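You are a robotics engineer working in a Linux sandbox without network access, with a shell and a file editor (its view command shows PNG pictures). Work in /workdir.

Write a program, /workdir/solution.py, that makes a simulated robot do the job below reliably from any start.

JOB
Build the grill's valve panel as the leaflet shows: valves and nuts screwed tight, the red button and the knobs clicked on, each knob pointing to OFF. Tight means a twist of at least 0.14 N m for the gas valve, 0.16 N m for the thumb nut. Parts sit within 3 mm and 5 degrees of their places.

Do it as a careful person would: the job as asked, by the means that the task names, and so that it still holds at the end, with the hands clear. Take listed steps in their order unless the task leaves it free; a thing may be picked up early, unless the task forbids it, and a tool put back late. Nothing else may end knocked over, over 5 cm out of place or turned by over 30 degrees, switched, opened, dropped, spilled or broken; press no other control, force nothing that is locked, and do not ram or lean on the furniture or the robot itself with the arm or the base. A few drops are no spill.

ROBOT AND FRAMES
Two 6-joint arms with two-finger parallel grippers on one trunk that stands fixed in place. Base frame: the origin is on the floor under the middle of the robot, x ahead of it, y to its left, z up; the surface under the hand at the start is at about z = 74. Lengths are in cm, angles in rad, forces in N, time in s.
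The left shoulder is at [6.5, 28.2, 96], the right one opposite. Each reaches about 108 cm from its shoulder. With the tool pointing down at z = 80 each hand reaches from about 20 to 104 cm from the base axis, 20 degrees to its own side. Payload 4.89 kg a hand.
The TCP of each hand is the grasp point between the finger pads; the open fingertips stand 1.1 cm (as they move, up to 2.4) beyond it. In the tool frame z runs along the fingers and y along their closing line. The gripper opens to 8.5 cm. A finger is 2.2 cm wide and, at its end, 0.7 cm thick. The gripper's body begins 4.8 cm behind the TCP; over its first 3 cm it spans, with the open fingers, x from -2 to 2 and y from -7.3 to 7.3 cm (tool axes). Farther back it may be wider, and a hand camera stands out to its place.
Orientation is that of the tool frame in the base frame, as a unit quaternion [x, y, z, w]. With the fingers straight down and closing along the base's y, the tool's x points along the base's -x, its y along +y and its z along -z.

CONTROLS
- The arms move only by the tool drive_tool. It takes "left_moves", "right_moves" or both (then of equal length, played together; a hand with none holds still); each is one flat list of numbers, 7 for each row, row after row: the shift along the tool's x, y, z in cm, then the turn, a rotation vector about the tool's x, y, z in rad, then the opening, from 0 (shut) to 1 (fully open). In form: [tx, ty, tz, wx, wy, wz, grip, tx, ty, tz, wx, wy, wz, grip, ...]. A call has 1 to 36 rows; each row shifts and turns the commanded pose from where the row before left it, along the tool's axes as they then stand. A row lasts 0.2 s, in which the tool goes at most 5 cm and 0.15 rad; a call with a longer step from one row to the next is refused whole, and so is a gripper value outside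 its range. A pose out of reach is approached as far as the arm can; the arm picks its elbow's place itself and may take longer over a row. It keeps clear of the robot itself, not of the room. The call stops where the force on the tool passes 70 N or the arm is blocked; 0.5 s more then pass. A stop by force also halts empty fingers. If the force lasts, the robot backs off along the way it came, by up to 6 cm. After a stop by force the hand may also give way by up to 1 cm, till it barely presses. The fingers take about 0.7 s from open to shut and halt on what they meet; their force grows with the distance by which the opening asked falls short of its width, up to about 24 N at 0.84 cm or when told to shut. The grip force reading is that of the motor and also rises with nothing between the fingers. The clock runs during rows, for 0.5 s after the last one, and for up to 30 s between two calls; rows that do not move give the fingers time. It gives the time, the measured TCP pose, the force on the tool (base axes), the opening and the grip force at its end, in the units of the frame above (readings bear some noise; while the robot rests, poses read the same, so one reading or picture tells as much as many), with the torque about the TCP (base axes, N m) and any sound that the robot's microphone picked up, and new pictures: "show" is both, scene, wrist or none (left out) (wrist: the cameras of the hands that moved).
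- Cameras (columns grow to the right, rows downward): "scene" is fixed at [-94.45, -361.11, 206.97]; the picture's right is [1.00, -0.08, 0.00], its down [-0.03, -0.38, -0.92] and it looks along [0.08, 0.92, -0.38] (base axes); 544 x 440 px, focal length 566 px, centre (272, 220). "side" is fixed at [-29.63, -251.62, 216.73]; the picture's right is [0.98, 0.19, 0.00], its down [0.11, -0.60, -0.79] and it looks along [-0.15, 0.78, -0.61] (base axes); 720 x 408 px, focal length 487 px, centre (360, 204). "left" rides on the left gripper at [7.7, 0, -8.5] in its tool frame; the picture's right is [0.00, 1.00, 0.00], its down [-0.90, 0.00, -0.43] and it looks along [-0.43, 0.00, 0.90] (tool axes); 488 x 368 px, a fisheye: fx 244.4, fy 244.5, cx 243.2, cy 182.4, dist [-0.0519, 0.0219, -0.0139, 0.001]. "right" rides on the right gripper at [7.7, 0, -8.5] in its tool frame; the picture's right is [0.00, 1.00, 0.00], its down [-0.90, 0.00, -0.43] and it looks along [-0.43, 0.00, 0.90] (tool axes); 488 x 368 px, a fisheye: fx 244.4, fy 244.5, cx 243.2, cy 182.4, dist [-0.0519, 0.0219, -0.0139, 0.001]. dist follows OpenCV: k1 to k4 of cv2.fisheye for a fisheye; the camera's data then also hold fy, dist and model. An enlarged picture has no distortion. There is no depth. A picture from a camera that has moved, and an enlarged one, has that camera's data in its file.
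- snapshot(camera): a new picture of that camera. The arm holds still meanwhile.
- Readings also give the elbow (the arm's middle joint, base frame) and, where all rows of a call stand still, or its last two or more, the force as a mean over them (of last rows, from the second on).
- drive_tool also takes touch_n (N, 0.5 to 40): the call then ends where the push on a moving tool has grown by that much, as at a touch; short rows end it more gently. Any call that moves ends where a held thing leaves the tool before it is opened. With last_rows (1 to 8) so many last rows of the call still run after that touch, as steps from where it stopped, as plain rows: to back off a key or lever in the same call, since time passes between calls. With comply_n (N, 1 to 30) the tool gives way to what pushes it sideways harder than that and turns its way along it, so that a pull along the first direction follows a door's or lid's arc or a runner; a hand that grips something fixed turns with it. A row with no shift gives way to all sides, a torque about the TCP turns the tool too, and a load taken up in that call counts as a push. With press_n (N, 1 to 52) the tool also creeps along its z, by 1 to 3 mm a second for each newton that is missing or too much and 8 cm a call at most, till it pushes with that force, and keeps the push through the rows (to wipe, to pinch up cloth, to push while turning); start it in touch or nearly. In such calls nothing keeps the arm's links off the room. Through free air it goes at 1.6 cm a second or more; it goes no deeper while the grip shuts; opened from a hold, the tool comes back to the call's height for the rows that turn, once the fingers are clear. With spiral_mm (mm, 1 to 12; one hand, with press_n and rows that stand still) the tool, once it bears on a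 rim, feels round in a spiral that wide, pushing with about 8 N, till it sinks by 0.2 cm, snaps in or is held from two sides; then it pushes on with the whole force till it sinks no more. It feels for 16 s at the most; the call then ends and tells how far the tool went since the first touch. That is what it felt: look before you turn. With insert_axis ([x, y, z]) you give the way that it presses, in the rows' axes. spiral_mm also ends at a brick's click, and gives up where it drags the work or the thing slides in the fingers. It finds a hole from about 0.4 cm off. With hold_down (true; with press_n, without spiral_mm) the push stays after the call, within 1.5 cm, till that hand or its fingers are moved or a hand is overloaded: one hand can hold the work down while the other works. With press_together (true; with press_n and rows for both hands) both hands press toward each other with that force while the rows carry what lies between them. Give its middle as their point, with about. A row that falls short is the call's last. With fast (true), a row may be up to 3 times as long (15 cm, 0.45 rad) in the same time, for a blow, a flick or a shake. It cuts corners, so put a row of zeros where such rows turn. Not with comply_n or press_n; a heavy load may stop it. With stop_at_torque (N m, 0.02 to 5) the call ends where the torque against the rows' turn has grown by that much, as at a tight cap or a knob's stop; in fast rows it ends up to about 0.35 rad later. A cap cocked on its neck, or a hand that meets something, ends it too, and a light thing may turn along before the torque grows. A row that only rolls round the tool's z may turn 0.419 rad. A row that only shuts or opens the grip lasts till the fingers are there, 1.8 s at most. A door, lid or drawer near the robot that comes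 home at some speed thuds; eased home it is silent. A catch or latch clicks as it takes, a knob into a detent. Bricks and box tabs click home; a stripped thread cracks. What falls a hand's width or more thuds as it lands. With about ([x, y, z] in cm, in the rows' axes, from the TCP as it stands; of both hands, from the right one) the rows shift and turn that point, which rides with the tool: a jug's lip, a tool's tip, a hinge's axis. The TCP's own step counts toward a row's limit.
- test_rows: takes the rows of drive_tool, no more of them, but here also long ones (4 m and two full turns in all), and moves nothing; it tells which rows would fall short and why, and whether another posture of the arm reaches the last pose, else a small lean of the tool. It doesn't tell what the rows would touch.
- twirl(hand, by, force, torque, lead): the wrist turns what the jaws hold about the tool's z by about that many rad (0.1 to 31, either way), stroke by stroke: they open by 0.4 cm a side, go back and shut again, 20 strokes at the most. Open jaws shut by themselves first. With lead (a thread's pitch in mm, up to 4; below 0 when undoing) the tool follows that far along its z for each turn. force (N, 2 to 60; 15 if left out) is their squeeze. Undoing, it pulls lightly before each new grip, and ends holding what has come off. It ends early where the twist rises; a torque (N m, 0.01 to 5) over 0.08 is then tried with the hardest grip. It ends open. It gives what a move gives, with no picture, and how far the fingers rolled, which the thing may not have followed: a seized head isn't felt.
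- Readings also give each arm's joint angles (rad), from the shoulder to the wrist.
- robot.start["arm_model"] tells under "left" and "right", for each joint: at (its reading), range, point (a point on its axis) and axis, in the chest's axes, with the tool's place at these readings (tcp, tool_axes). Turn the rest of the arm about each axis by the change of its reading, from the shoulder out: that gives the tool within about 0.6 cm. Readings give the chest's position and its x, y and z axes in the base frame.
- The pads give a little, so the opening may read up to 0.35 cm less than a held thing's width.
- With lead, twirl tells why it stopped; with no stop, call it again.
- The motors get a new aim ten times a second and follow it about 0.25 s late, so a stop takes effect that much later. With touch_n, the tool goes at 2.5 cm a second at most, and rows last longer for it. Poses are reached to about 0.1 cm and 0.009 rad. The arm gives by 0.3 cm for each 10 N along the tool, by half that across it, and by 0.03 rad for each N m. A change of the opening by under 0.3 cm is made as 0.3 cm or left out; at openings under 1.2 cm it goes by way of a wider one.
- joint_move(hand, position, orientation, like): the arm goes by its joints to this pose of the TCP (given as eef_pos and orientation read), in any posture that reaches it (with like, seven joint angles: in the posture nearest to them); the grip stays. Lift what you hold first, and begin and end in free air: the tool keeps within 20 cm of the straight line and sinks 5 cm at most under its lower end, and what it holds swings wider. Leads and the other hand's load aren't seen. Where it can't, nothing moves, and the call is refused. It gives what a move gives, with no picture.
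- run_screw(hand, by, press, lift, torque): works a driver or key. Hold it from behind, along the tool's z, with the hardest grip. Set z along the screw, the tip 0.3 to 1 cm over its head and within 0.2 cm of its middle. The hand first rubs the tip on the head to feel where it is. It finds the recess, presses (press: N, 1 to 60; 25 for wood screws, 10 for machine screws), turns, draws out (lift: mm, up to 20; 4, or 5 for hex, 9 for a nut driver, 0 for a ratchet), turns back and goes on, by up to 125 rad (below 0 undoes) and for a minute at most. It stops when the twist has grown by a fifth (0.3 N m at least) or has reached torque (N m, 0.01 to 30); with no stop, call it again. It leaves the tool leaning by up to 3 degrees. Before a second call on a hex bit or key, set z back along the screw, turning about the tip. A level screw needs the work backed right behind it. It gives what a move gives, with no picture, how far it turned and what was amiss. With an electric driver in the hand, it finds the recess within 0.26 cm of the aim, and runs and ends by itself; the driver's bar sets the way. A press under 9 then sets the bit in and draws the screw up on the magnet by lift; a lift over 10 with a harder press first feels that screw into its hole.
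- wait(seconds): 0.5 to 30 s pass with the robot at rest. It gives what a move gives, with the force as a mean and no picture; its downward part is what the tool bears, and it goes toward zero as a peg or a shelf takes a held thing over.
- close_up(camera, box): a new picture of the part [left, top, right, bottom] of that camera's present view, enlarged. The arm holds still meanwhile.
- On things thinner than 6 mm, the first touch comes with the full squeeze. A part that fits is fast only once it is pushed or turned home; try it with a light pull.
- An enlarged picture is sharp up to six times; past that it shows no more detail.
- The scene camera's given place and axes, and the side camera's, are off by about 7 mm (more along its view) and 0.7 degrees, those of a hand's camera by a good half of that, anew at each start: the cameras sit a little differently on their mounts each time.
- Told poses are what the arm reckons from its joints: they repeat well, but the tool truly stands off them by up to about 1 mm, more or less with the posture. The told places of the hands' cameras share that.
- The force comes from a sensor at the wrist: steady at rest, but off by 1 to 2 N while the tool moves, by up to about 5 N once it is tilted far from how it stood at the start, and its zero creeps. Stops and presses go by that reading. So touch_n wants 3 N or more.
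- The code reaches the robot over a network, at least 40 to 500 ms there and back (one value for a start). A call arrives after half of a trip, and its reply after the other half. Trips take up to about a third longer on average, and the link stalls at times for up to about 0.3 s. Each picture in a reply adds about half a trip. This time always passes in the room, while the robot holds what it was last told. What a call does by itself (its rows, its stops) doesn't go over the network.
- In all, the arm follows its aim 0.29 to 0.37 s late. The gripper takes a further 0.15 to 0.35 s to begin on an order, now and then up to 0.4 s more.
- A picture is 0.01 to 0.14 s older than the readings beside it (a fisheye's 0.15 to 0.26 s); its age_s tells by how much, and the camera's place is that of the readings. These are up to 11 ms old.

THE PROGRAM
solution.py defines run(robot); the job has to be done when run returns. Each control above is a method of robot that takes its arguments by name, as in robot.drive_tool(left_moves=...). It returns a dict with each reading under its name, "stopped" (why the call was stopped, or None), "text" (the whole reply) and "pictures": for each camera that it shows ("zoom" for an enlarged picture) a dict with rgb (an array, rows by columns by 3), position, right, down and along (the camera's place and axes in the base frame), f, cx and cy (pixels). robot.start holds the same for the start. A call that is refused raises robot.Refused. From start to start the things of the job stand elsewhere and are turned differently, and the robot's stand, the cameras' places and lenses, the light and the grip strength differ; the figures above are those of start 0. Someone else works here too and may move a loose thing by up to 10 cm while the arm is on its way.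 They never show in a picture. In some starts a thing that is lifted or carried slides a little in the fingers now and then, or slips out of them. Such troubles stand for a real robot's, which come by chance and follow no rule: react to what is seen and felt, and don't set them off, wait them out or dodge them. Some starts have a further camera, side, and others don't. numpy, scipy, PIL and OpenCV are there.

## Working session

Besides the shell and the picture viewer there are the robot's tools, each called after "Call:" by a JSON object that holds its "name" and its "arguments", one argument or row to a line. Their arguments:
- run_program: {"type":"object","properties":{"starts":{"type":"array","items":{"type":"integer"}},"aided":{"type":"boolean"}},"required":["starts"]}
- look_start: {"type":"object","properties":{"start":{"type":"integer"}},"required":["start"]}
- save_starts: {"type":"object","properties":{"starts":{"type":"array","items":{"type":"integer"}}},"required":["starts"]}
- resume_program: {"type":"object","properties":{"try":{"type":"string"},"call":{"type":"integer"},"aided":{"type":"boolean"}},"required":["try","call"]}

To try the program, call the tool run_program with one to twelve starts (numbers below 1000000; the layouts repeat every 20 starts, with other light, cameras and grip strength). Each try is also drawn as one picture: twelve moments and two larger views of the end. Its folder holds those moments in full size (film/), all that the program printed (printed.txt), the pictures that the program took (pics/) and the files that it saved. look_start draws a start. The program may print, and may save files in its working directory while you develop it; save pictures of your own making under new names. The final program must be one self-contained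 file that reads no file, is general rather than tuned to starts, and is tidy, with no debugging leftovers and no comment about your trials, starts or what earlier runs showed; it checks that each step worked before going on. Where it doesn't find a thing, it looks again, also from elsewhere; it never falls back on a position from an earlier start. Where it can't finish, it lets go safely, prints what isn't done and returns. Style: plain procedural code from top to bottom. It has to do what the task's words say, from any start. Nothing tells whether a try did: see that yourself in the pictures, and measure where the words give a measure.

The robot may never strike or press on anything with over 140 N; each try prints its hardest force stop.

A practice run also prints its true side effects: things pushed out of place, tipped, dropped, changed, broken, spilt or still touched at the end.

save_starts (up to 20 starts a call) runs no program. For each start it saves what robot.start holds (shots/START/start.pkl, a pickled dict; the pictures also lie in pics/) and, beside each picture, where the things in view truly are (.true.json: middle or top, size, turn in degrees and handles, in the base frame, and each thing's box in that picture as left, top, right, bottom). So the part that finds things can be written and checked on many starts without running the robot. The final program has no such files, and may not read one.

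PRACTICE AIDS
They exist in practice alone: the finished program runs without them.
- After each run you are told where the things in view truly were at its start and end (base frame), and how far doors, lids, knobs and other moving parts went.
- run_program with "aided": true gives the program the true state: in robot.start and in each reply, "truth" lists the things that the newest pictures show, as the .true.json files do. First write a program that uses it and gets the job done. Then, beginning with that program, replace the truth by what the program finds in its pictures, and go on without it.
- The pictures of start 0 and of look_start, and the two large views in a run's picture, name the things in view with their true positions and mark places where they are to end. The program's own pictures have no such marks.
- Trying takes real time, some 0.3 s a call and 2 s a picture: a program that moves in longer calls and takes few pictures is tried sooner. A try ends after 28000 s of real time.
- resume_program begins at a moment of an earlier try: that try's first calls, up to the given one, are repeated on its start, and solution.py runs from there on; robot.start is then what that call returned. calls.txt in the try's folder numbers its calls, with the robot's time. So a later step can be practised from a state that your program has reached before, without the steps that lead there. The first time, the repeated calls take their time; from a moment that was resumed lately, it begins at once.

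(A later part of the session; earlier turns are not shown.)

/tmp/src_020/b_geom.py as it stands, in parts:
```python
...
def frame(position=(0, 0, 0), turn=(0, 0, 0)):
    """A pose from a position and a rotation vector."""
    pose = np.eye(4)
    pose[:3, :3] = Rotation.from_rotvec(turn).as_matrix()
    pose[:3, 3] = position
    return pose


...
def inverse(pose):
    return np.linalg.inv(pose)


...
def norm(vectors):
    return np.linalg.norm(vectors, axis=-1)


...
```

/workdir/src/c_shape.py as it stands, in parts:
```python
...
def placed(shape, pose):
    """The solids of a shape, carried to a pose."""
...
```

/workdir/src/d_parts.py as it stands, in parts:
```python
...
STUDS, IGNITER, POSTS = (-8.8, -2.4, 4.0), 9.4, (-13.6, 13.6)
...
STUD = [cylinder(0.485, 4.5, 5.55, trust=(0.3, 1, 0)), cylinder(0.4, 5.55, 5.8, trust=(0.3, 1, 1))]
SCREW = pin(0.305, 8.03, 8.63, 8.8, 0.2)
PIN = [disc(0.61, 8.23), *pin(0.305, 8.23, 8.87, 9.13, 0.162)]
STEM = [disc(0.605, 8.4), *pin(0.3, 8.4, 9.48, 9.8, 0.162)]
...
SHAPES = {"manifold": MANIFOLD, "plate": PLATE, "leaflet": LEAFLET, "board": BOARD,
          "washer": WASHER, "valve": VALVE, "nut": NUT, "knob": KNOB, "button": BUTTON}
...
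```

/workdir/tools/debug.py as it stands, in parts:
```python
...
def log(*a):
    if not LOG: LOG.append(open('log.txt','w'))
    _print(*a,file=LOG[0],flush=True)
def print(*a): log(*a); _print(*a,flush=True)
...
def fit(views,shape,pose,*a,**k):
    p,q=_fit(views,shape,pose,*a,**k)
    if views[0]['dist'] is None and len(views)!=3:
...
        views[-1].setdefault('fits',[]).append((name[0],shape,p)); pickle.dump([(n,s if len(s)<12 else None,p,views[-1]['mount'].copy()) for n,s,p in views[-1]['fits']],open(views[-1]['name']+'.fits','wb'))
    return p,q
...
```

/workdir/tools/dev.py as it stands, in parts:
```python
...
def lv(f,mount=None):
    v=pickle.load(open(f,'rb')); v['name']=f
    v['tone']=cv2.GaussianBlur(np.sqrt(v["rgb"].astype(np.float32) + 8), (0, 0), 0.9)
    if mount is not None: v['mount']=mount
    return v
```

```bash
cd /workdir; cat src/k_steps.py
```

```text
# ---------------------------------------------------------------------------
# Mounting the parts
# ---------------------------------------------------------------------------

# The leaflet's steps: each part and its place along the manifold.
STEPS = [*(("washer", x) for x in STUDS), *(("valve", x) for x in STUDS), ("plate", 0),
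         *(("nut", x) for x in POSTS), *(("knob", x) for x in STUDS), ("button", IGNITER)]
# How far above home a part may come to rest when it has found its pin.
ENTERED = {"washer": 0.55, "valve": 1.0, "plate": 0.35, "nut": 0.9, "knob": 0.6, "button": 0.6}
# The pitch of the thread (mm) and the twist that it is tightened to (N m).
THREADS = {"valve": (1.5, 0.2), "nut": (1.0, 0.22)}


def seats_for(bench, kind, x):
    """The poses that the part may have once it is home."""
    yaws = [0] if kind in ("plate", "knob") else np.arange(12) * np.pi / 6
    return [first(bench, "manifold")["pose"] @ upright((x, 0, SEATS[kind][1]), yaw) for yaw in yaws]


def fetch(bench, kind, x):
    """Take a part of this kind from above; gives the arm that holds it."""
    things = [thing for thing in bench["things"] if thing["kind"] == kind]
    if not things:
        raise Trouble(f"no {kind} is to be seen")
    thing, seats = things[bench["failures"] // 2 % len(things)], seats_for(bench, kind, x)
    for needed in (is_overturned, is_tipped):
        if needed(thing):
            turn_up(bench, thing)
    make_room(bench, thing, upright_grips(thing), upright_grips(thing, True), 0.1, seats)
    return take(bench, thing, upright_grips(thing), seats)


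def pin_length(kind):
    """How far above home the part is when it meets the pins."""
    return 1.8 if kind == "plate" else corners_of(SEATS[kind][0], np.eye(4))[:, 2].max() - SEATS[kind][1]


def sight_pin(bench, arm, x):
    """From just beside its place, picture the load and its pin; gives the seat, or None if the pin is not there."""
    thing, manifold = arm["load"], first(bench, "manifold")
    kind, tip = thing["kind"], SEATS[thing["kind"]][0]
    tools = [seat @ inverse(arm["hold"]) for seat in seats_for(bench, kind, x)]
    tool = roomiest(arm, obstacles(bench, thing), tools, arm["width"] + 1.1)[0]
    if tool is None:
        raise Trouble(f"the {kind}'s place is out of reach")
    travel(bench, arm, tool @ frame((-1.2, 0, -pin_length(kind) - 2)))
    both = [corners_of(thing["shape"], arm["tool"] @ arm["hold"]), corners_of(tip, manifold["pose"] @ frame((x, 0, 0)))]
    view = close_up(arm, np.vstack(both), 2)
    check_hold(arm, view)
    cover = placed(thing["shape"], arm["tool"] @ arm["hold"])
    pose, match = fit([view], manifold["shape"], manifold["pose"], (0.5, 0.5, 0.1, 0, 0, 0.005), 0.35, cover)
    base, tip_match = fit([view], tip, pose @ frame((x, 0, 0)), (0.1, 0.1, 0, 0, 0, 0), 0.08, cover)
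    if min(match, tip_match) < GOOD_MATCH - 0.05:
        return None
    manifold["pose"] = pose
    return upright(carry(base, (0, 0, SEATS[kind][1])), yaw_of(pose if kind == "knob" else arm["tool"] @ arm["hold"]))


def sight_manifold(bench, arm):
    """From beside the manifold, picture it and the plate; gives the seat, or None if the manifold is not there."""
    seat = seats_for(bench, "plate", 0)[0]
    toward_robot = -np.sign(seat[0, 1]) * seat[:3, 1]
    travel(bench, arm, shifted(seat @ inverse(arm["hold"]), 9 * toward_robot + (0, 0, 5)))
    check_hold(arm, load_view(arm))
    if not measure_manifold(bench, arm, 0, placed(PLATE, arm["tool"] @ arm["hold"])):
        return None
    seat = seats_for(bench, "plate", 0)[0]
    move(arm, shifted(seat @ inverse(arm["hold"]), (0, 0, 5)))
    return seat


def check_hold(arm, view):
    kind = arm["load"]["kind"]
    if not measure_hold(arm, view):
        raise Trouble(f"the {kind} is not to be seen between the fingers")
    if tilt_of(DOWN @ arm["hold"]) > 0.1 or (kind in THREADS and abs(arm["hold"][0, 3]) > 0.2):
        raise Trouble(f"the {kind} has shifted in the fingers")


def bring_to_pin(bench, kind, x):
    """Fetch a part and hold it just over its pin; gives the arm, and the tool pose that has the part home."""
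    arm = fetch(bench, kind, x)
    for _ in range(2):
        seat = sight_manifold(bench, arm) if kind == "plate" else sight_pin(bench, arm, x)
        if seat is not None:
            home = seat @ inverse(arm["hold"])
            settle(arm, shifted(home, (0, 0, pin_length(kind) + 0.4)))
            return arm, home
        survey(bench)
    raise Trouble("the manifold is not where it should be")


def grasp_on_pin(bench, kind, x):
    """Grip the part that was left on its pin; gives the arm, and the tool pose that has the part home."""
    thing, bench["on_pin"] = bench["on_pin"], None
    seat, (_, width, height) = seats_for(bench, kind, x)[0], PATCHES[kind]
    colour = top_view(bench["views"], kind, SEATS[kind][1] + height)
    if colour[norm((GRID - seat[:3, 3])[..., :2]) < width / 2].mean() < 0.15:
        raise Trouble(f"the {kind} is not on its pin")
    thing["pose"] = upright(seat[:3, 3], yaw_of(seat if kind == "plate" else thing["pose"]))
    arm = grasp(bench, thing, upright_grips(thing))
    home = upright((*thing["pose"][:2, 3], seat[2, 3]), yaw_of(seat if kind == "knob" else thing["pose"]))
    return arm, home @ inverse(arm["hold"])


def lower_onto_pin(bench, arm, home):
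    """Lower the load by feel and press lightly; if it stays on top of the pin, feel round for the hole."""
    bench["on_pin"], kind = arm["load"], arm["load"]["kind"]
    feel(arm, shifted(home, (0, 0, -0.4)), 3.5, 0.12)
    press(arm, 7)
    if (arm["tool"] - home)[2, 3] > ENTERED[kind]:
        press(arm, 7, spiral_mm=3)
    if (arm["tool"] - home)[2, 3] > ENTERED[kind]:
        bench["on_pin"] = None
        raise Trouble(f"the {kind} did not go onto its pin")


def screw_tight(arm):
    lead, torque = THREADS[arm["load"]["kind"]]
    press(arm, 8)
    for _ in range(5):
        reply = note(arm, arm["robot"].twirl(hand=arm["side"], by=31, force=15, torque=torque, lead=lead))
        arm["aim"], arm["opening"] = arm["tool"], arm["width"]
        if reply["stopped"]:
            break
    if "torque asked" not in (reply["stopped"] or ""):
        raise Trouble(f"the {arm['load']['kind']} did not tighten")


def click_on(arm):
    thing = arm["load"]
    for force in (12, 26, 34, 42):
        if not thing.get("clicked"):
            press(arm, force)
    move(arm, arm["tool"])
    if not thing.get("clicked"):
        raise Trouble(f"the {thing['kind']} did not click")


def check_home(bench, arm, thing, x):
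    """See that the part sits in its place, and count it as one with the manifold."""
    kind, manifold = thing["kind"], first(bench, "manifold")
    measure(arm, thing, ANY_WAY)
    measure_manifold(bench, arm, x, placed(thing["shape"], thing["pose"]))
    miss = inverse(seats_for(bench, kind, x)[0]) @ thing["pose"]
    turned = abs(yaw_of(miss)) if kind in ("plate", "knob") else 0
    if norm(miss[:3, 3]) > 0.3 or max(tilt_of(miss), turned) > 0.08:
        raise Trouble(f"the {kind} does not sit in its place")
    seat = upright((x, 0, SEATS[kind][1]), yaw_of(miss))
    bench["assembly"] = manifold["shape"] = manifold["shape"] + placed(thing["shape"], seat)
    bench["things"], bench["on_pin"] = [other for other in bench["things"] if other is not thing], None


def mount(bench, kind, x):
    """Do one step of the leaflet, or finish it if its part was left on the pin."""
    arm, home = grasp_on_pin(bench, kind, x) if bench["on_pin"] else bring_to_pin(bench, kind, x)
    lower_onto_pin(bench, arm, home)
    if kind in THREADS:
        screw_tight(arm)
    elif kind in ("knob", "button"):
        click_on(arm)
    check_home(bench, arm, let_go(arm, 6 if kind == "plate" else 4), x)


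def free_hand(bench, arm):
    """Put down what the hand still holds, and lift it."""
    arm["aim"], thing = arm["tool"], arm["load"]
    if thing and thing is bench["on_pin"]:
        let_go(arm)
    elif thing:
        move(arm, shifted(arm["aim"], (0, 0, 3)), pace=1.5)
        measure_hold(arm, load_view(arm))
        resting = np.eye(4) if tilt_of(DOWN @ arm["hold"]) < 1.2 else thing["resting"]
        set_down(bench, arm, resting, inverse(arm["hold"]))
    elif arm["opening"] == 0:
        set_fingers(arm, arm["width"] + 1.1)
    move(arm, raised(arm["aim"], HIGH))
    arm["opening"] = FULL_WIDTH


def run(robot):
    arms = [new_arm(robot, side) for side in ("left", "right")]
    work({"arms": arms, "todo": list(STEPS), "assembly": MANIFOLD, "things": [], "spots": [], "surveys": 0,
          "on_pin": None, "failures": 0}, robot)


def work(bench, robot):
    arms = bench["arms"]
    while bench["todo"] and bench["failures"] < 7:
        try:
            if bench["failures"]:
                for arm in arms:
                    free_hand(bench, arm)
            if bench["failures"] or not bench["surveys"]:
                survey(bench)
            if not all(arm["calibrated"] for arm in arms):
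                for arm in arms[::-1]:
                    if not arm["calibrated"]:
                        calibrate(bench, arm)
                take_stock(bench)
            kind, x = bench["todo"][0]
            if bench["failures"] and kind != "plate" and not bench["on_pin"]:
                find_strays(bench, kind)
            mount(bench, kind, x)
            bench["todo"], bench["failures"] = bench["todo"][1:], 0
        except (Trouble, robot.Refused) as trouble:
            print(f"Trying again: {trouble}.")
            bench["failures"] += 1
    for arm in arms:
        try:
            free_hand(bench, arm)
            park(arm, arm["swing"])
        except (Trouble, robot.Refused) as trouble:
            print(f"Could not clear the {arm['side']} hand: {trouble}.")
    print("Not done:", ", ".join(kind for kind, _ in bench["todo"])) if bench["todo"] else print("The panel is built.")
```

```bash
cd /workdir; cat tools/mk.sh; echo ----; cat tools/debug.py; echo ----; cat tools/slip.py; echo ----; cat tools/stats.py; echo ----; cat /tmp/v1.py; echo ---; cat tools/dev.py; ls runs | tail -30
```

```text
#!/bin/bash
cat /workdir/src/*.py /workdir/tools/debug.py - > /workdir/solution.py
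----

# ---- development only ----
import pickle
np.set_printoptions(precision=3,suppress=True,linewidth=170)
DBG={'n':0,'calls':0,'tag':'p'}
_print=print
LOG=[]
def log(*a):
    if not LOG: LOG.append(open('log.txt','w'))
    _print(*a,file=LOG[0],flush=True)
def print(*a): log(*a); _print(*a,flush=True)
def keep(view,name):
    d={k:(v.copy() if k=='mount' else v) for k,v in view.items() if k not in('tone','tint','usable')}
    pickle.dump(d,open('%s.pkl'%name,'wb')); cv2.imwrite('%s.png'%name,view['rgb'][...,::-1]); view['name']=name; return view
def ps(T): return '%s y%.1f t%.1f'%(T[:3,3].round(2),np.degrees(yaw_of(T)),np.degrees(tilt_of(T)))
def say(tag,arm,r):
    s=arm['side']
    extra=[l for l in r['text'].split('\n') if not l.startswith(('t:','left_','right_','chest','left joints','right joints','truth'))]
    log('  ',tag,'t',r['t'],s[0],ps(arm['tool']@DOWN),'F',arm['force'].round(1),'T',arm['torque'].round(2),'w',arm['width'],*[e.replace('the commanded pose now lies on the row\'s line, as far along as the tool got','').replace('the force on the tool changed by as much as was asked','TOUCH') for e in extra])
def side_view(robot,name,X,size=25):
    p=robot.start['pictures']['side']; c=np.array(X)-p['position']; d=c@p['along']
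    u=p['cx']+p['f']*(c@p['right'])/d; v=p['cy']+p['f']*(c@p['down'])/d; s=p['f']*size/2/d
    r=robot.close_up(camera='side',box=[int(u-s),int(v-s),int(u+s),int(v+s)]); cv2.imwrite(name+'.png',r['pictures']['zoom']['rgb'][::-1,::-1,::-1])
_note,_as_view,_fit=note,as_view,fit
def note(arm,r):
    _note(arm,r)
    if 'aim' in arm:
        DBG['calls']+=1; say('#%d'%DBG['calls'],arm,r)
    return r
def as_view(*a):
    DBG['n']+=1; DBG['calls']+=1
    return keep(_as_view(*a),'%s%03d'%(DBG['tag'],DBG['n']))
def fit(views,shape,pose,*a,**k):
    p,q=_fit(views,shape,pose,*a,**k)
    if views[0]['dist'] is None and len(views)!=3:
        name=[n for n,s in {**SHAPES,'knob ':KNOB+POINTER,'stud':STUD,'screw':SCREW,'pin':PIN,'stem':STEM}.items() if len(s)==len(shape) and np.array_equal(s[0]['corners'],shape[0]['corners'])] or ['assembly']
        d=offset(pose,p); log('   fit',name[0].strip(),views[-1].get('name'),'%.2f'%q,ps(p),'moved',d[:3].round(2),np.degrees(d[3:]).round(1))
        views[-1].setdefault('fits',[]).append((name[0],shape,p)); pickle.dump([(n,s if len(s)<12 else None,p,views[-1]['mount'].copy()) for n,s,p in views[-1]['fits']],open(views[-1]['name']+'.fits','wb'))
    return p,q
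def save_state(bench,name):
    b=dict(bench); b['views']=[]; b['arms']=[{k:v for k,v in a.items() if k!='robot'} for a in bench['arms']]
    pickle.dump(b,open('state_%s.pkl'%name,'wb')); log('== state',name,'call',DBG['calls'])
def load_state(robot,path,calls):
    b=pickle.load(open(path,'rb')); DBG['calls']=calls
    for a in b['arms']:
        a['robot']=robot; a.setdefault('swing',0.); a.setdefault('barred',[]); a.setdefault('base',a['chest']+a['model']['point'][0])
    return b
def show_things(bench):
    for t in bench['things']: log('  ',t['kind'],ps(t['pose']),'%.2f %.2f'%(t.get('match',0),t.get('score',0)))

import time
_mount,_take_stock,_feel=mount,take_stock,feel
def mount(bench,kind,x):
    save_state(bench,'%02d'%(13-len(bench['todo']))+'_%d'%DBG['calls']); log('== mount',kind,x,time.strftime('%H:%M:%S'))
    _mount(bench,kind,x)
def take_stock(bench):
    try: _take_stock(bench)
    finally: show_things(bench)
_check_home,_lower,_measure_hold,_measure_manifold=check_home,lower_onto_pin,measure_hold,measure_manifold
def check_home(bench,arm,thing,x):
    try: _check_home(bench,arm,thing,x)
    finally: log('>> seat',thing['kind'],ps(inverse(seats_for(bench,thing['kind'],x)[0])@thing['pose']))
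def lower_onto_pin(bench,arm,home):
    _lower(bench,arm,home); log('>> gap',arm['load']['kind'],'%.2f'%(arm['tool']-home)[2,3])
def measure_hold(arm,view):
    h=arm['hold']; r=_measure_hold(arm,view); log('>> hold',arm['load']['kind'],arm['side'],ps(DOWN@arm['hold']),'slid',(arm['hold']-h)[:3,3].round(2)); return r
def measure_manifold(bench,arm,*a):
    p=first(bench,'manifold')['pose']; r=_measure_manifold(bench,arm,*a); d=offset(p,first(bench,'manifold')['pose']); log('>> manifold',r,d[:3].round(2),np.degrees(d[5]).round(1)); return r
----

# ---- development only: let go of the load in mid-carry ----
SLIP={'p':0.0,'rng':None}
_travel=travel
def travel(bench,arm,goal):
    if not arm['load'] or SLIP['rng'] is None or SLIP['rng'].random()>SLIP['p']*(SLIP.get(arm['load']['kind'],1)): return _travel(bench,arm,goal)
    global move
    real=move
    def cut(a,*goals,**k):
        if a is not arm: return real(a,*goals,**k)
        if len(goals)<2 or goals[-1] is not goal: return real(a,*goals,**k)
        poses=(route(a,goals,4.0)+[goal]*4)[-36:] if len(route(a,goals,4.0))<32 else None
        if poses is None: return real(a,*goals,**k)
        n=int(SLIP['rng'].integers(0,len(poses)-3)); rows=rows_for(a,poses[:n+4]); key=a['side']+'_moves'
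        r=np.reshape(rows[key],(-1,7)); r[n:,6]=min(1,(a['width']+1.2)/8.5)
        note(a,a['robot'].drive_tool(**{key:r.ravel().tolist()})); a['aim']=a['tool']; a['opening']=a['width']
        lost,a['load']=a['load'],None
        log('>> dropped',lost['kind'],'row',n,'of',len(poses),ps(poses[min(n+2,len(poses)-1)]@a['hold']))
        raise Trouble('dropped the '+lost['kind'])
    move=cut
    try: _travel(bench,arm,goal)
    finally: move=real
NAMES={'control knob':'knob','gas valve':'valve','sealing washer':'washer','spark button':'button','thumb nut':'nut','fascia plate':'plate'}
TRUTH=[]
_examine,_run=examine,run
def examine(bench,kind,place):
    t=_examine(bench,kind,place)
    near=[(o['centre'],o['tilt']) for o in TRUTH if NAMES.get(o['name'])==kind and norm(np.subtract(o['centre'],place[:3,3])[:2])<2.5]
    log('>> examine',kind,place[:3,3].round(1),'->',t and (middle_of(t['shape'],t['pose']).round(1),round(np.degrees(tilt_of(t['pose'])))),'truth',near)
    return t
class Spy:
    def __init__(s,r): s.r=r
    def __getattr__(s,n): return getattr(s.r,n)
    def close_up(s,**k):
        r=s.r.close_up(**k); t=r.get('truth') or []; TRUTH[:]=t['things'] if isinstance(t,dict) else t; return r
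def run(robot):
    SLIP['rng']=np.random.default_rng(int(robot.start['left_eef_pos'][0]*100)+SLIP.get('seed',0)); _run(Spy(robot))
----
import re,glob,sys,numpy as np,collections
np.set_printoptions(precision=2,suppress=True,linewidth=170)
G=collections.defaultdict(list);S=collections.defaultdict(list);M=collections.defaultdict(list);slid=[]
num=r'(-?\d+\.?\d*)'
for f in sorted(sum([glob.glob('/workdir/runs/%s_*/log.txt'%r) for r in sys.argv[1:]],[])):
    for l in open(f):
        if m:=re.match(r'>> gap (\w+) (\S+)',l): G[m[1]].append(float(m[2]))
        if m:=re.match(r'>> seat (\w+) \[(.*)\] y(\S+) t(\S+)',l): S[m[1]].append([*map(float,m[2].split()),float(m[3]),float(m[4])])
        if m:=re.match(r'   fit (\w+) p\d+ (\S+)',l): M[m[1]].append(float(m[2]))
        if m:=re.match(r'>> hold (\w+) (\w+) \[(.*)\] y\S+ t(\S+) slid \[(.*)\]',l):
            d=np.array(m[5].split(),float); t=float(m[4])
            if np.linalg.norm(d)>0.33 or min(t,abs(t-57.3),abs(t-90))>2.5: slid.append('%s %s %s t%.0f'%(f.split('_')[-1][:-8],m[1],d,t))
for k in G:
    s=np.array(S[k]); print(k,len(s),'gap',np.percentile(G[k],[0,50,100]),'xy max %.2f'%np.hypot(s[:,0],s[:,1]).max(),'z',np.percentile(s[:,2],[0,50,100]),'tilt max',s[:,4].max(),'yaw max %.1f'%abs(s[:,3]).max() if k in('knob','plate') else '')
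for k in ('stud','screw','pin','stem','washer','nut','button'): print(k,np.percentile(M[k],[0,5,50]),end='; ')
print(); print('; '.join(slid))
----
exec(open('/workdir/tools/dev.py').read())
def state(d,k=-1):
    f=sorted(glob.glob(d+'/state_*.pkl'),key=lambda f:int(f.split('_')[-1][:-4]))[k]; return pickle.load(open(f,'rb'))
if __name__=='__main__':
    b=state('runs/021_start14'); ims=[]
    for n in ('p251','p260'):
        v=lv('runs/021_start14/%s.pkl'%n); F=pickle.load(open('runs/021_start14/%s.fits'%n,'rb'))
        ims+=[v['rgb'][::-1,::-1,::-1].copy(),draw(v,[(b['assembly'],F[2][2])],cover=placed(NUT,F[1][2]))]
    for d,n in (('13','p174'),('12','p181'),('7','p071'),('4','p071')):
        ims.append(lv('runs/021_start%s/%s.pkl'%(d,n))['rgb'][::-1,::-1,::-1].copy())
    sheet(ims,cols=4,size=450)
    for d,k in (('13',-1),('12',-1)):
        b=state('runs/021_start'+d,k); kind=b['todo'][0][0]; t=first(b,kind)
        print([(o['kind'],o['pose'][:2,3].round(1)) for o in b['things']],len(b['clutter']))
        print(plan_hold(b,t,tipped_grips(t))[2],plan_hold(b,t,tipped_grips(t,True))[2])
---
import sys,pickle,glob,time; sys.path.insert(0,'/workdir/tools')
src=''.join(open(f).read() for f in sorted(glob.glob('/workdir/src/*.py')))
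exec(compile(src,'solution','exec'))
np.set_printoptions(precision=3,suppress=True,linewidth=150)
def load(f,mount):
    p=pickle.load(open(f,'rb'))
    T=np.eye(4)
    if 'tool' in p: T[:3,3],T[:3,:3]=p['tool']
    v=as_view(p,T,p.get('width',8.5),mount); v['name']=f; return v
def draw(view,items,scale=1,cover=()):
    im=cv2.resize(view['rgb'],None,fx=scale,fy=scale,interpolation=cv2.INTER_CUBIC)[...,::-1].copy()
    for shape,pose in items:
        pts,px,n,tr,sc=visible_edges(view,shape,pose,cover)
        if len(px)==0: continue
        off,sure=edge_offsets(view,px,n,np.maximum(0.02*sc,0.9))
        for p,s in zip(px,sure):
            cv2.circle(im,tuple(np.round(((p+0.5)*scale-0.5)*16).astype(int)),12,(0,255,0) if s>0.4 else (255,0,255),-1,cv2.LINE_AA,4)
    return im[::-1,::-1].copy()
def sheet(ims,out='/workdir/view/a.png',cols=3,size=None):
    if size: ims=[cv2.resize(i,None,fx=size/max(i.shape[:2]),fy=size/max(i.shape[:2]),interpolation=cv2.INTER_AREA) for i in ims]
    H=max(i.shape[0] for i in ims); W=max(i.shape[1] for i in ims)
    L=[np.pad(i,((0,H-i.shape[0]),(0,W-i.shape[1]),(0,0))) for i in ims]
    while len(L)%cols: L.append(L[0]*0)
    cv2.imwrite(out,np.vstack([np.hstack(L[i:i+cols]) for i in range(0,len(L),cols)]))
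def rect(view,O,A,B,na,nb,res,gridon=True):
    """a to the right, b up; grid labelled in cm from O"""
    a,b=np.meshgrid((np.arange(na)-na//2)/res,-(np.arange(nb)-nb//2)/res)
    uv=project(view,np.array(O)+a[...,None]*A+b[...,None]*B).astype(np.float32)
    im=cv2.remap(view['rgb'],uv[...,0],uv[...,1],cv2.INTER_CUBIC)[...,::-1].copy()
    if not gridon: return im
    o=im.copy()
    for k in np.arange(-40,41,0.5 if res>70 else 1):
        x=int(round(na//2+k*res)); y=int(round(nb//2-k*res))
        if 0<=x<na: cv2.line(o,(x,0),(x,nb),(255,255,0)); cv2.putText(im,'%g'%k,(x+2,10),0,0.35,(255,0,255))
        if 0<=y<nb: cv2.line(o,(0,y),(na,y),(255,255,0)); cv2.putText(im,'%g'%k,(2,y-2),0,0.35,(255,0,255))
    return cv2.addWeighted(im,0.7,o,0.3,0)
def pose_str(T): return '%s yaw %.2f tilt %.2f'%(T[:3,3],np.degrees(yaw_of(T)),np.degrees(tilt_of(T)))
def lv(f,mount=None):
    v=pickle.load(open(f,'rb')); v['name']=f
    v['tone']=cv2.GaussianBlur(np.sqrt(v["rgb"].astype(np.float32) + 8), (0, 0), 0.9)
    if mount is not None: v['mount']=mount
    return v
017_start7
017_start8
017_start9
018_start0
018_start1
019_start1
019_start10
019_start15
019_start16
019_start17
019_start18
019_start19
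019_start22
019_start23
019_start28
019_start6
020_start0
020_start1
020_start12
020_start13
020_start14
020_start4
020_start7
020_start9
021_start0
021_start12
021_start13
021_start14
021_start4
021_start7
```

```bash
cd /workdir; cat > /tmp/sp.py <<'EOF'
exec(open('/workdir/tools/dev.py').read())
import re
from multiprocessing import Pool
TIPS={'stud':STUD,'screw':SCREW,'pin':PIN,'stem':STEM}
jobs=[]
for f in sorted(glob.glob('runs/019_*/log.txt')+glob.glob('runs/021_*/log.txt')+glob.glob('runs/020_*/log.txt')):
    L=open(f).read().split('\n')
    for i,l in enumerate(L):
        m=re.match(r'   fit (stud|screw|pin|stem) (p\d+) (\S+)',l)
        if m:
            a=re.match(r'   fit (\w+) (p\d+) (\S+)',L[i-1])
            jobs.append((f[:-8],m[1],m[2],float(m[3]),float(a[3])))
def do(j):
    d,name,p,tm,am=j
    v=lv('%s/%s.pkl'%(d,p)); F=pickle.load(open('%s/%s.fits'%(d,p),'rb'))
    v['mount']=F[-1][3]
    load=[f for f in F if f[0].strip() in SHAPES and f[0]!='manifold'][-1]
    cover=placed(load[1],load[2]) if load[1] else []
    asm=F[-2][2]; old=F[-1][2]
    x=(inverse(asm)@old)[0,3]; x=min((*STUDS,IGNITER,*POSTS),key=lambda s:abs(s-x))
    res=[]
    for dx in (0,-0.15,0.15):
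        for dy in (0,-0.15,0.15):
            b,q=fit([v],TIPS[name],asm@frame((x+dx,dy,0)),(0.1,0.1,0,0,0,0),0.08,cover); res.append((q,b))
    q,b=max(res,key=lambda r:r[0])
    return j,q,(b-old)[:2,3],(old-asm@frame((x,0,0)))[:2,3]
with Pool(8) as P: R=P.map(do,jobs)
print(len(R))
for j,q,d,o in R:
    if norm(d)>0.03 or q<0.6 or j[4]<0.55: print(j,'%.2f'%q,d,o)
for n in TIPS: print(n,np.percentile([q for j,q,d,o in R if j[1]==n],[0,5,50]),np.percentile([j[4] for j,q,d,o in R if j[1]==n],[0,5,50]))
EOF
nproc; time python /tmp/sp.py
```

```text
2
204
('runs/019_start18', 'stud', 'p043', 0.74, 0.76) 0.74 [0.022 0.028] [-0.016  0.012]
('runs/019_start18', 'stud', 'p050', 0.82, 0.77) 0.83 [ 0.035 -0.007] [-0.035  0.025]
('runs/019_start22', 'stud', 'p043', 0.77, 0.76) 0.79 [0.009 0.033] [-0.03  0.01]
('runs/021_start14', 'screw', 'p219', 0.7, 0.47) 0.70 [0.003 0.   ] [0.149 0.078]
('runs/021_start14', 'screw', 'p228', 0.44, 0.47) 0.73 [0.161 0.127] [ 0.006 -0.035]
('runs/021_start14', 'screw', 'p251', 0.41, 0.46) 0.70 [0.149 0.121] [ 0.023 -0.029]
('runs/021_start14', 'screw', 'p260', 0.43, 0.5) 0.73 [0.136 0.132] [ 0.031 -0.041]
stud [0.631 0.737 0.811] [0.67  0.719 0.76 ]
screw [0.682 0.697 0.726] [0.46 0.47 0.7 ]
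pin [0.635 0.647 0.732] [0.57  0.582 0.65 ]
stem [0.711 0.724 0.782] [0.67 0.7  0.75]
real	0m9.780s
user	0m18.644s
sys	0m0.278s
```

```bash
cd /workdir; ls runs/021_start14 | grep -v '^p[0-9]' | head -30; grep -h '>> seat\|>> manifold\|== mount\|Trying' runs/021_start14/log.txt | tail -32; python tools/stats.py 019 021
```

```text
calls.txt
film
film.png
log.txt
pics
printed.txt
solution.py
state_00_44.pkl
state_01_105.pkl
state_01_152.pkl
state_01_201.pkl
state_01_60.pkl
state_02_220.pkl
state_03_240.pkl
state_04_273.pkl
state_05_304.pkl
state_05_350.pkl
state_05_398.pkl
state_06_429.pkl
state_07_452.pkl
state_08_475.pkl
state_08_510.pkl
state_08_543.pkl
state_08_586.pkl
state_08_631.pkl
state_08_665.pkl
state_08_773.pkl
>> seat valve [ 0.01 -0.01 -0.03] y-145.7 t0.1
== mount valve -2.4 00:31:58
>> manifold True [-0.09  0.02  0.04] -1.0
>> seat valve [ 0.    0.   -0.02] y-177.4 t0.0
== mount valve 4.0 00:33:13
Trying again: the valve slipped out of the fingers.
== mount valve 4.0 00:34:25
Trying again: the valve slipped out of the fingers.
== mount valve 4.0 00:35:36
>> manifold True [ 0.01 -0.01  0.03] -1.0
>> seat valve [-0.01 -0.   -0.05] y-26.4 t0.1
== mount plate 0 00:36:49
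>> manifold True [0.02 0.1  0.07] 0.2
>> manifold True [ 0.01  0.01 -0.01] -0.2
>> seat plate [ 0.05 -0.01  0.02] y0.1 t0.6
== mount nut -13.6 00:37:14
>> manifold True [0.19 0.01 0.08] -0.3
>> seat nut [ 0.   -0.16  0.12] y100.9 t0.5
== mount nut 13.6 00:38:42
Trying again: dropped the nut.
== mount nut 13.6 00:39:30
Trying again: dropped the nut.
== mount nut 13.6 00:40:17
Trying again: dropped the nut.
== mount nut 13.6 00:41:23
Trying again: dropped the nut.
== mount nut 13.6 00:42:24
Trying again: dropped the nut.
== mount nut 13.6 00:43:17
Trying again: the manifold is not where it should be.
== mount nut 13.6 00:46:05
Trying again: the manifold is not where it should be.
washer 49 gap [-0.15  0.04  0.47] xy max 0.12 z [-0.11 -0.01  0.39] tilt max 3.2 
valve 47 gap [-0.07  0.55  0.65] xy max 0.04 z [-0.12 -0.04  0.05] tilt max 0.3 
plate 15 gap [-0.06  0.01  0.04] xy max 0.13 z [-0.09 -0.02  0.02] tilt max 0.7 yaw max 0.3
nut 28 gap [0.03 0.55 0.72] xy max 0.17 z [-0.16  0.04  0.14] tilt max 1.2 
knob 40 gap [-0.04  0.09  0.28] xy max 0.07 z [-0.04  0.04  0.13] tilt max 0.4 yaw max 4.6
button 13 gap [-0.05  0.06  0.51] xy max 0.07 z [-0.1   0.01  0.15] tilt max 0.3 
stud [0.62 0.73 0.81]; screw [0.41 0.44 0.72]; pin [0.63 0.64 0.73]; stem [0.71 0.72 0.78]; washer [0.29 0.35 0.78]; nut [0.16 0.19 0.78]; button [0.75 0.76 0.85]; 
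start18 valve [ 0.08 -0.01 -0.03] t107; start19 valve [0.   0.07 0.  ] t107; start28 valve [-0.01 -0.06 -0.02] t123; start6 valve [ 0.07 -0.02 -0.  ] t107; start6 valve [-0.03  0.03 -0.07] t107; start14 washer [-0.31 -0.06 -0.4 ] t58; start14 nut [-0.21 -0.05  0.16] t147; start7 knob [-0.04 -0.02 -0.05] t97
```

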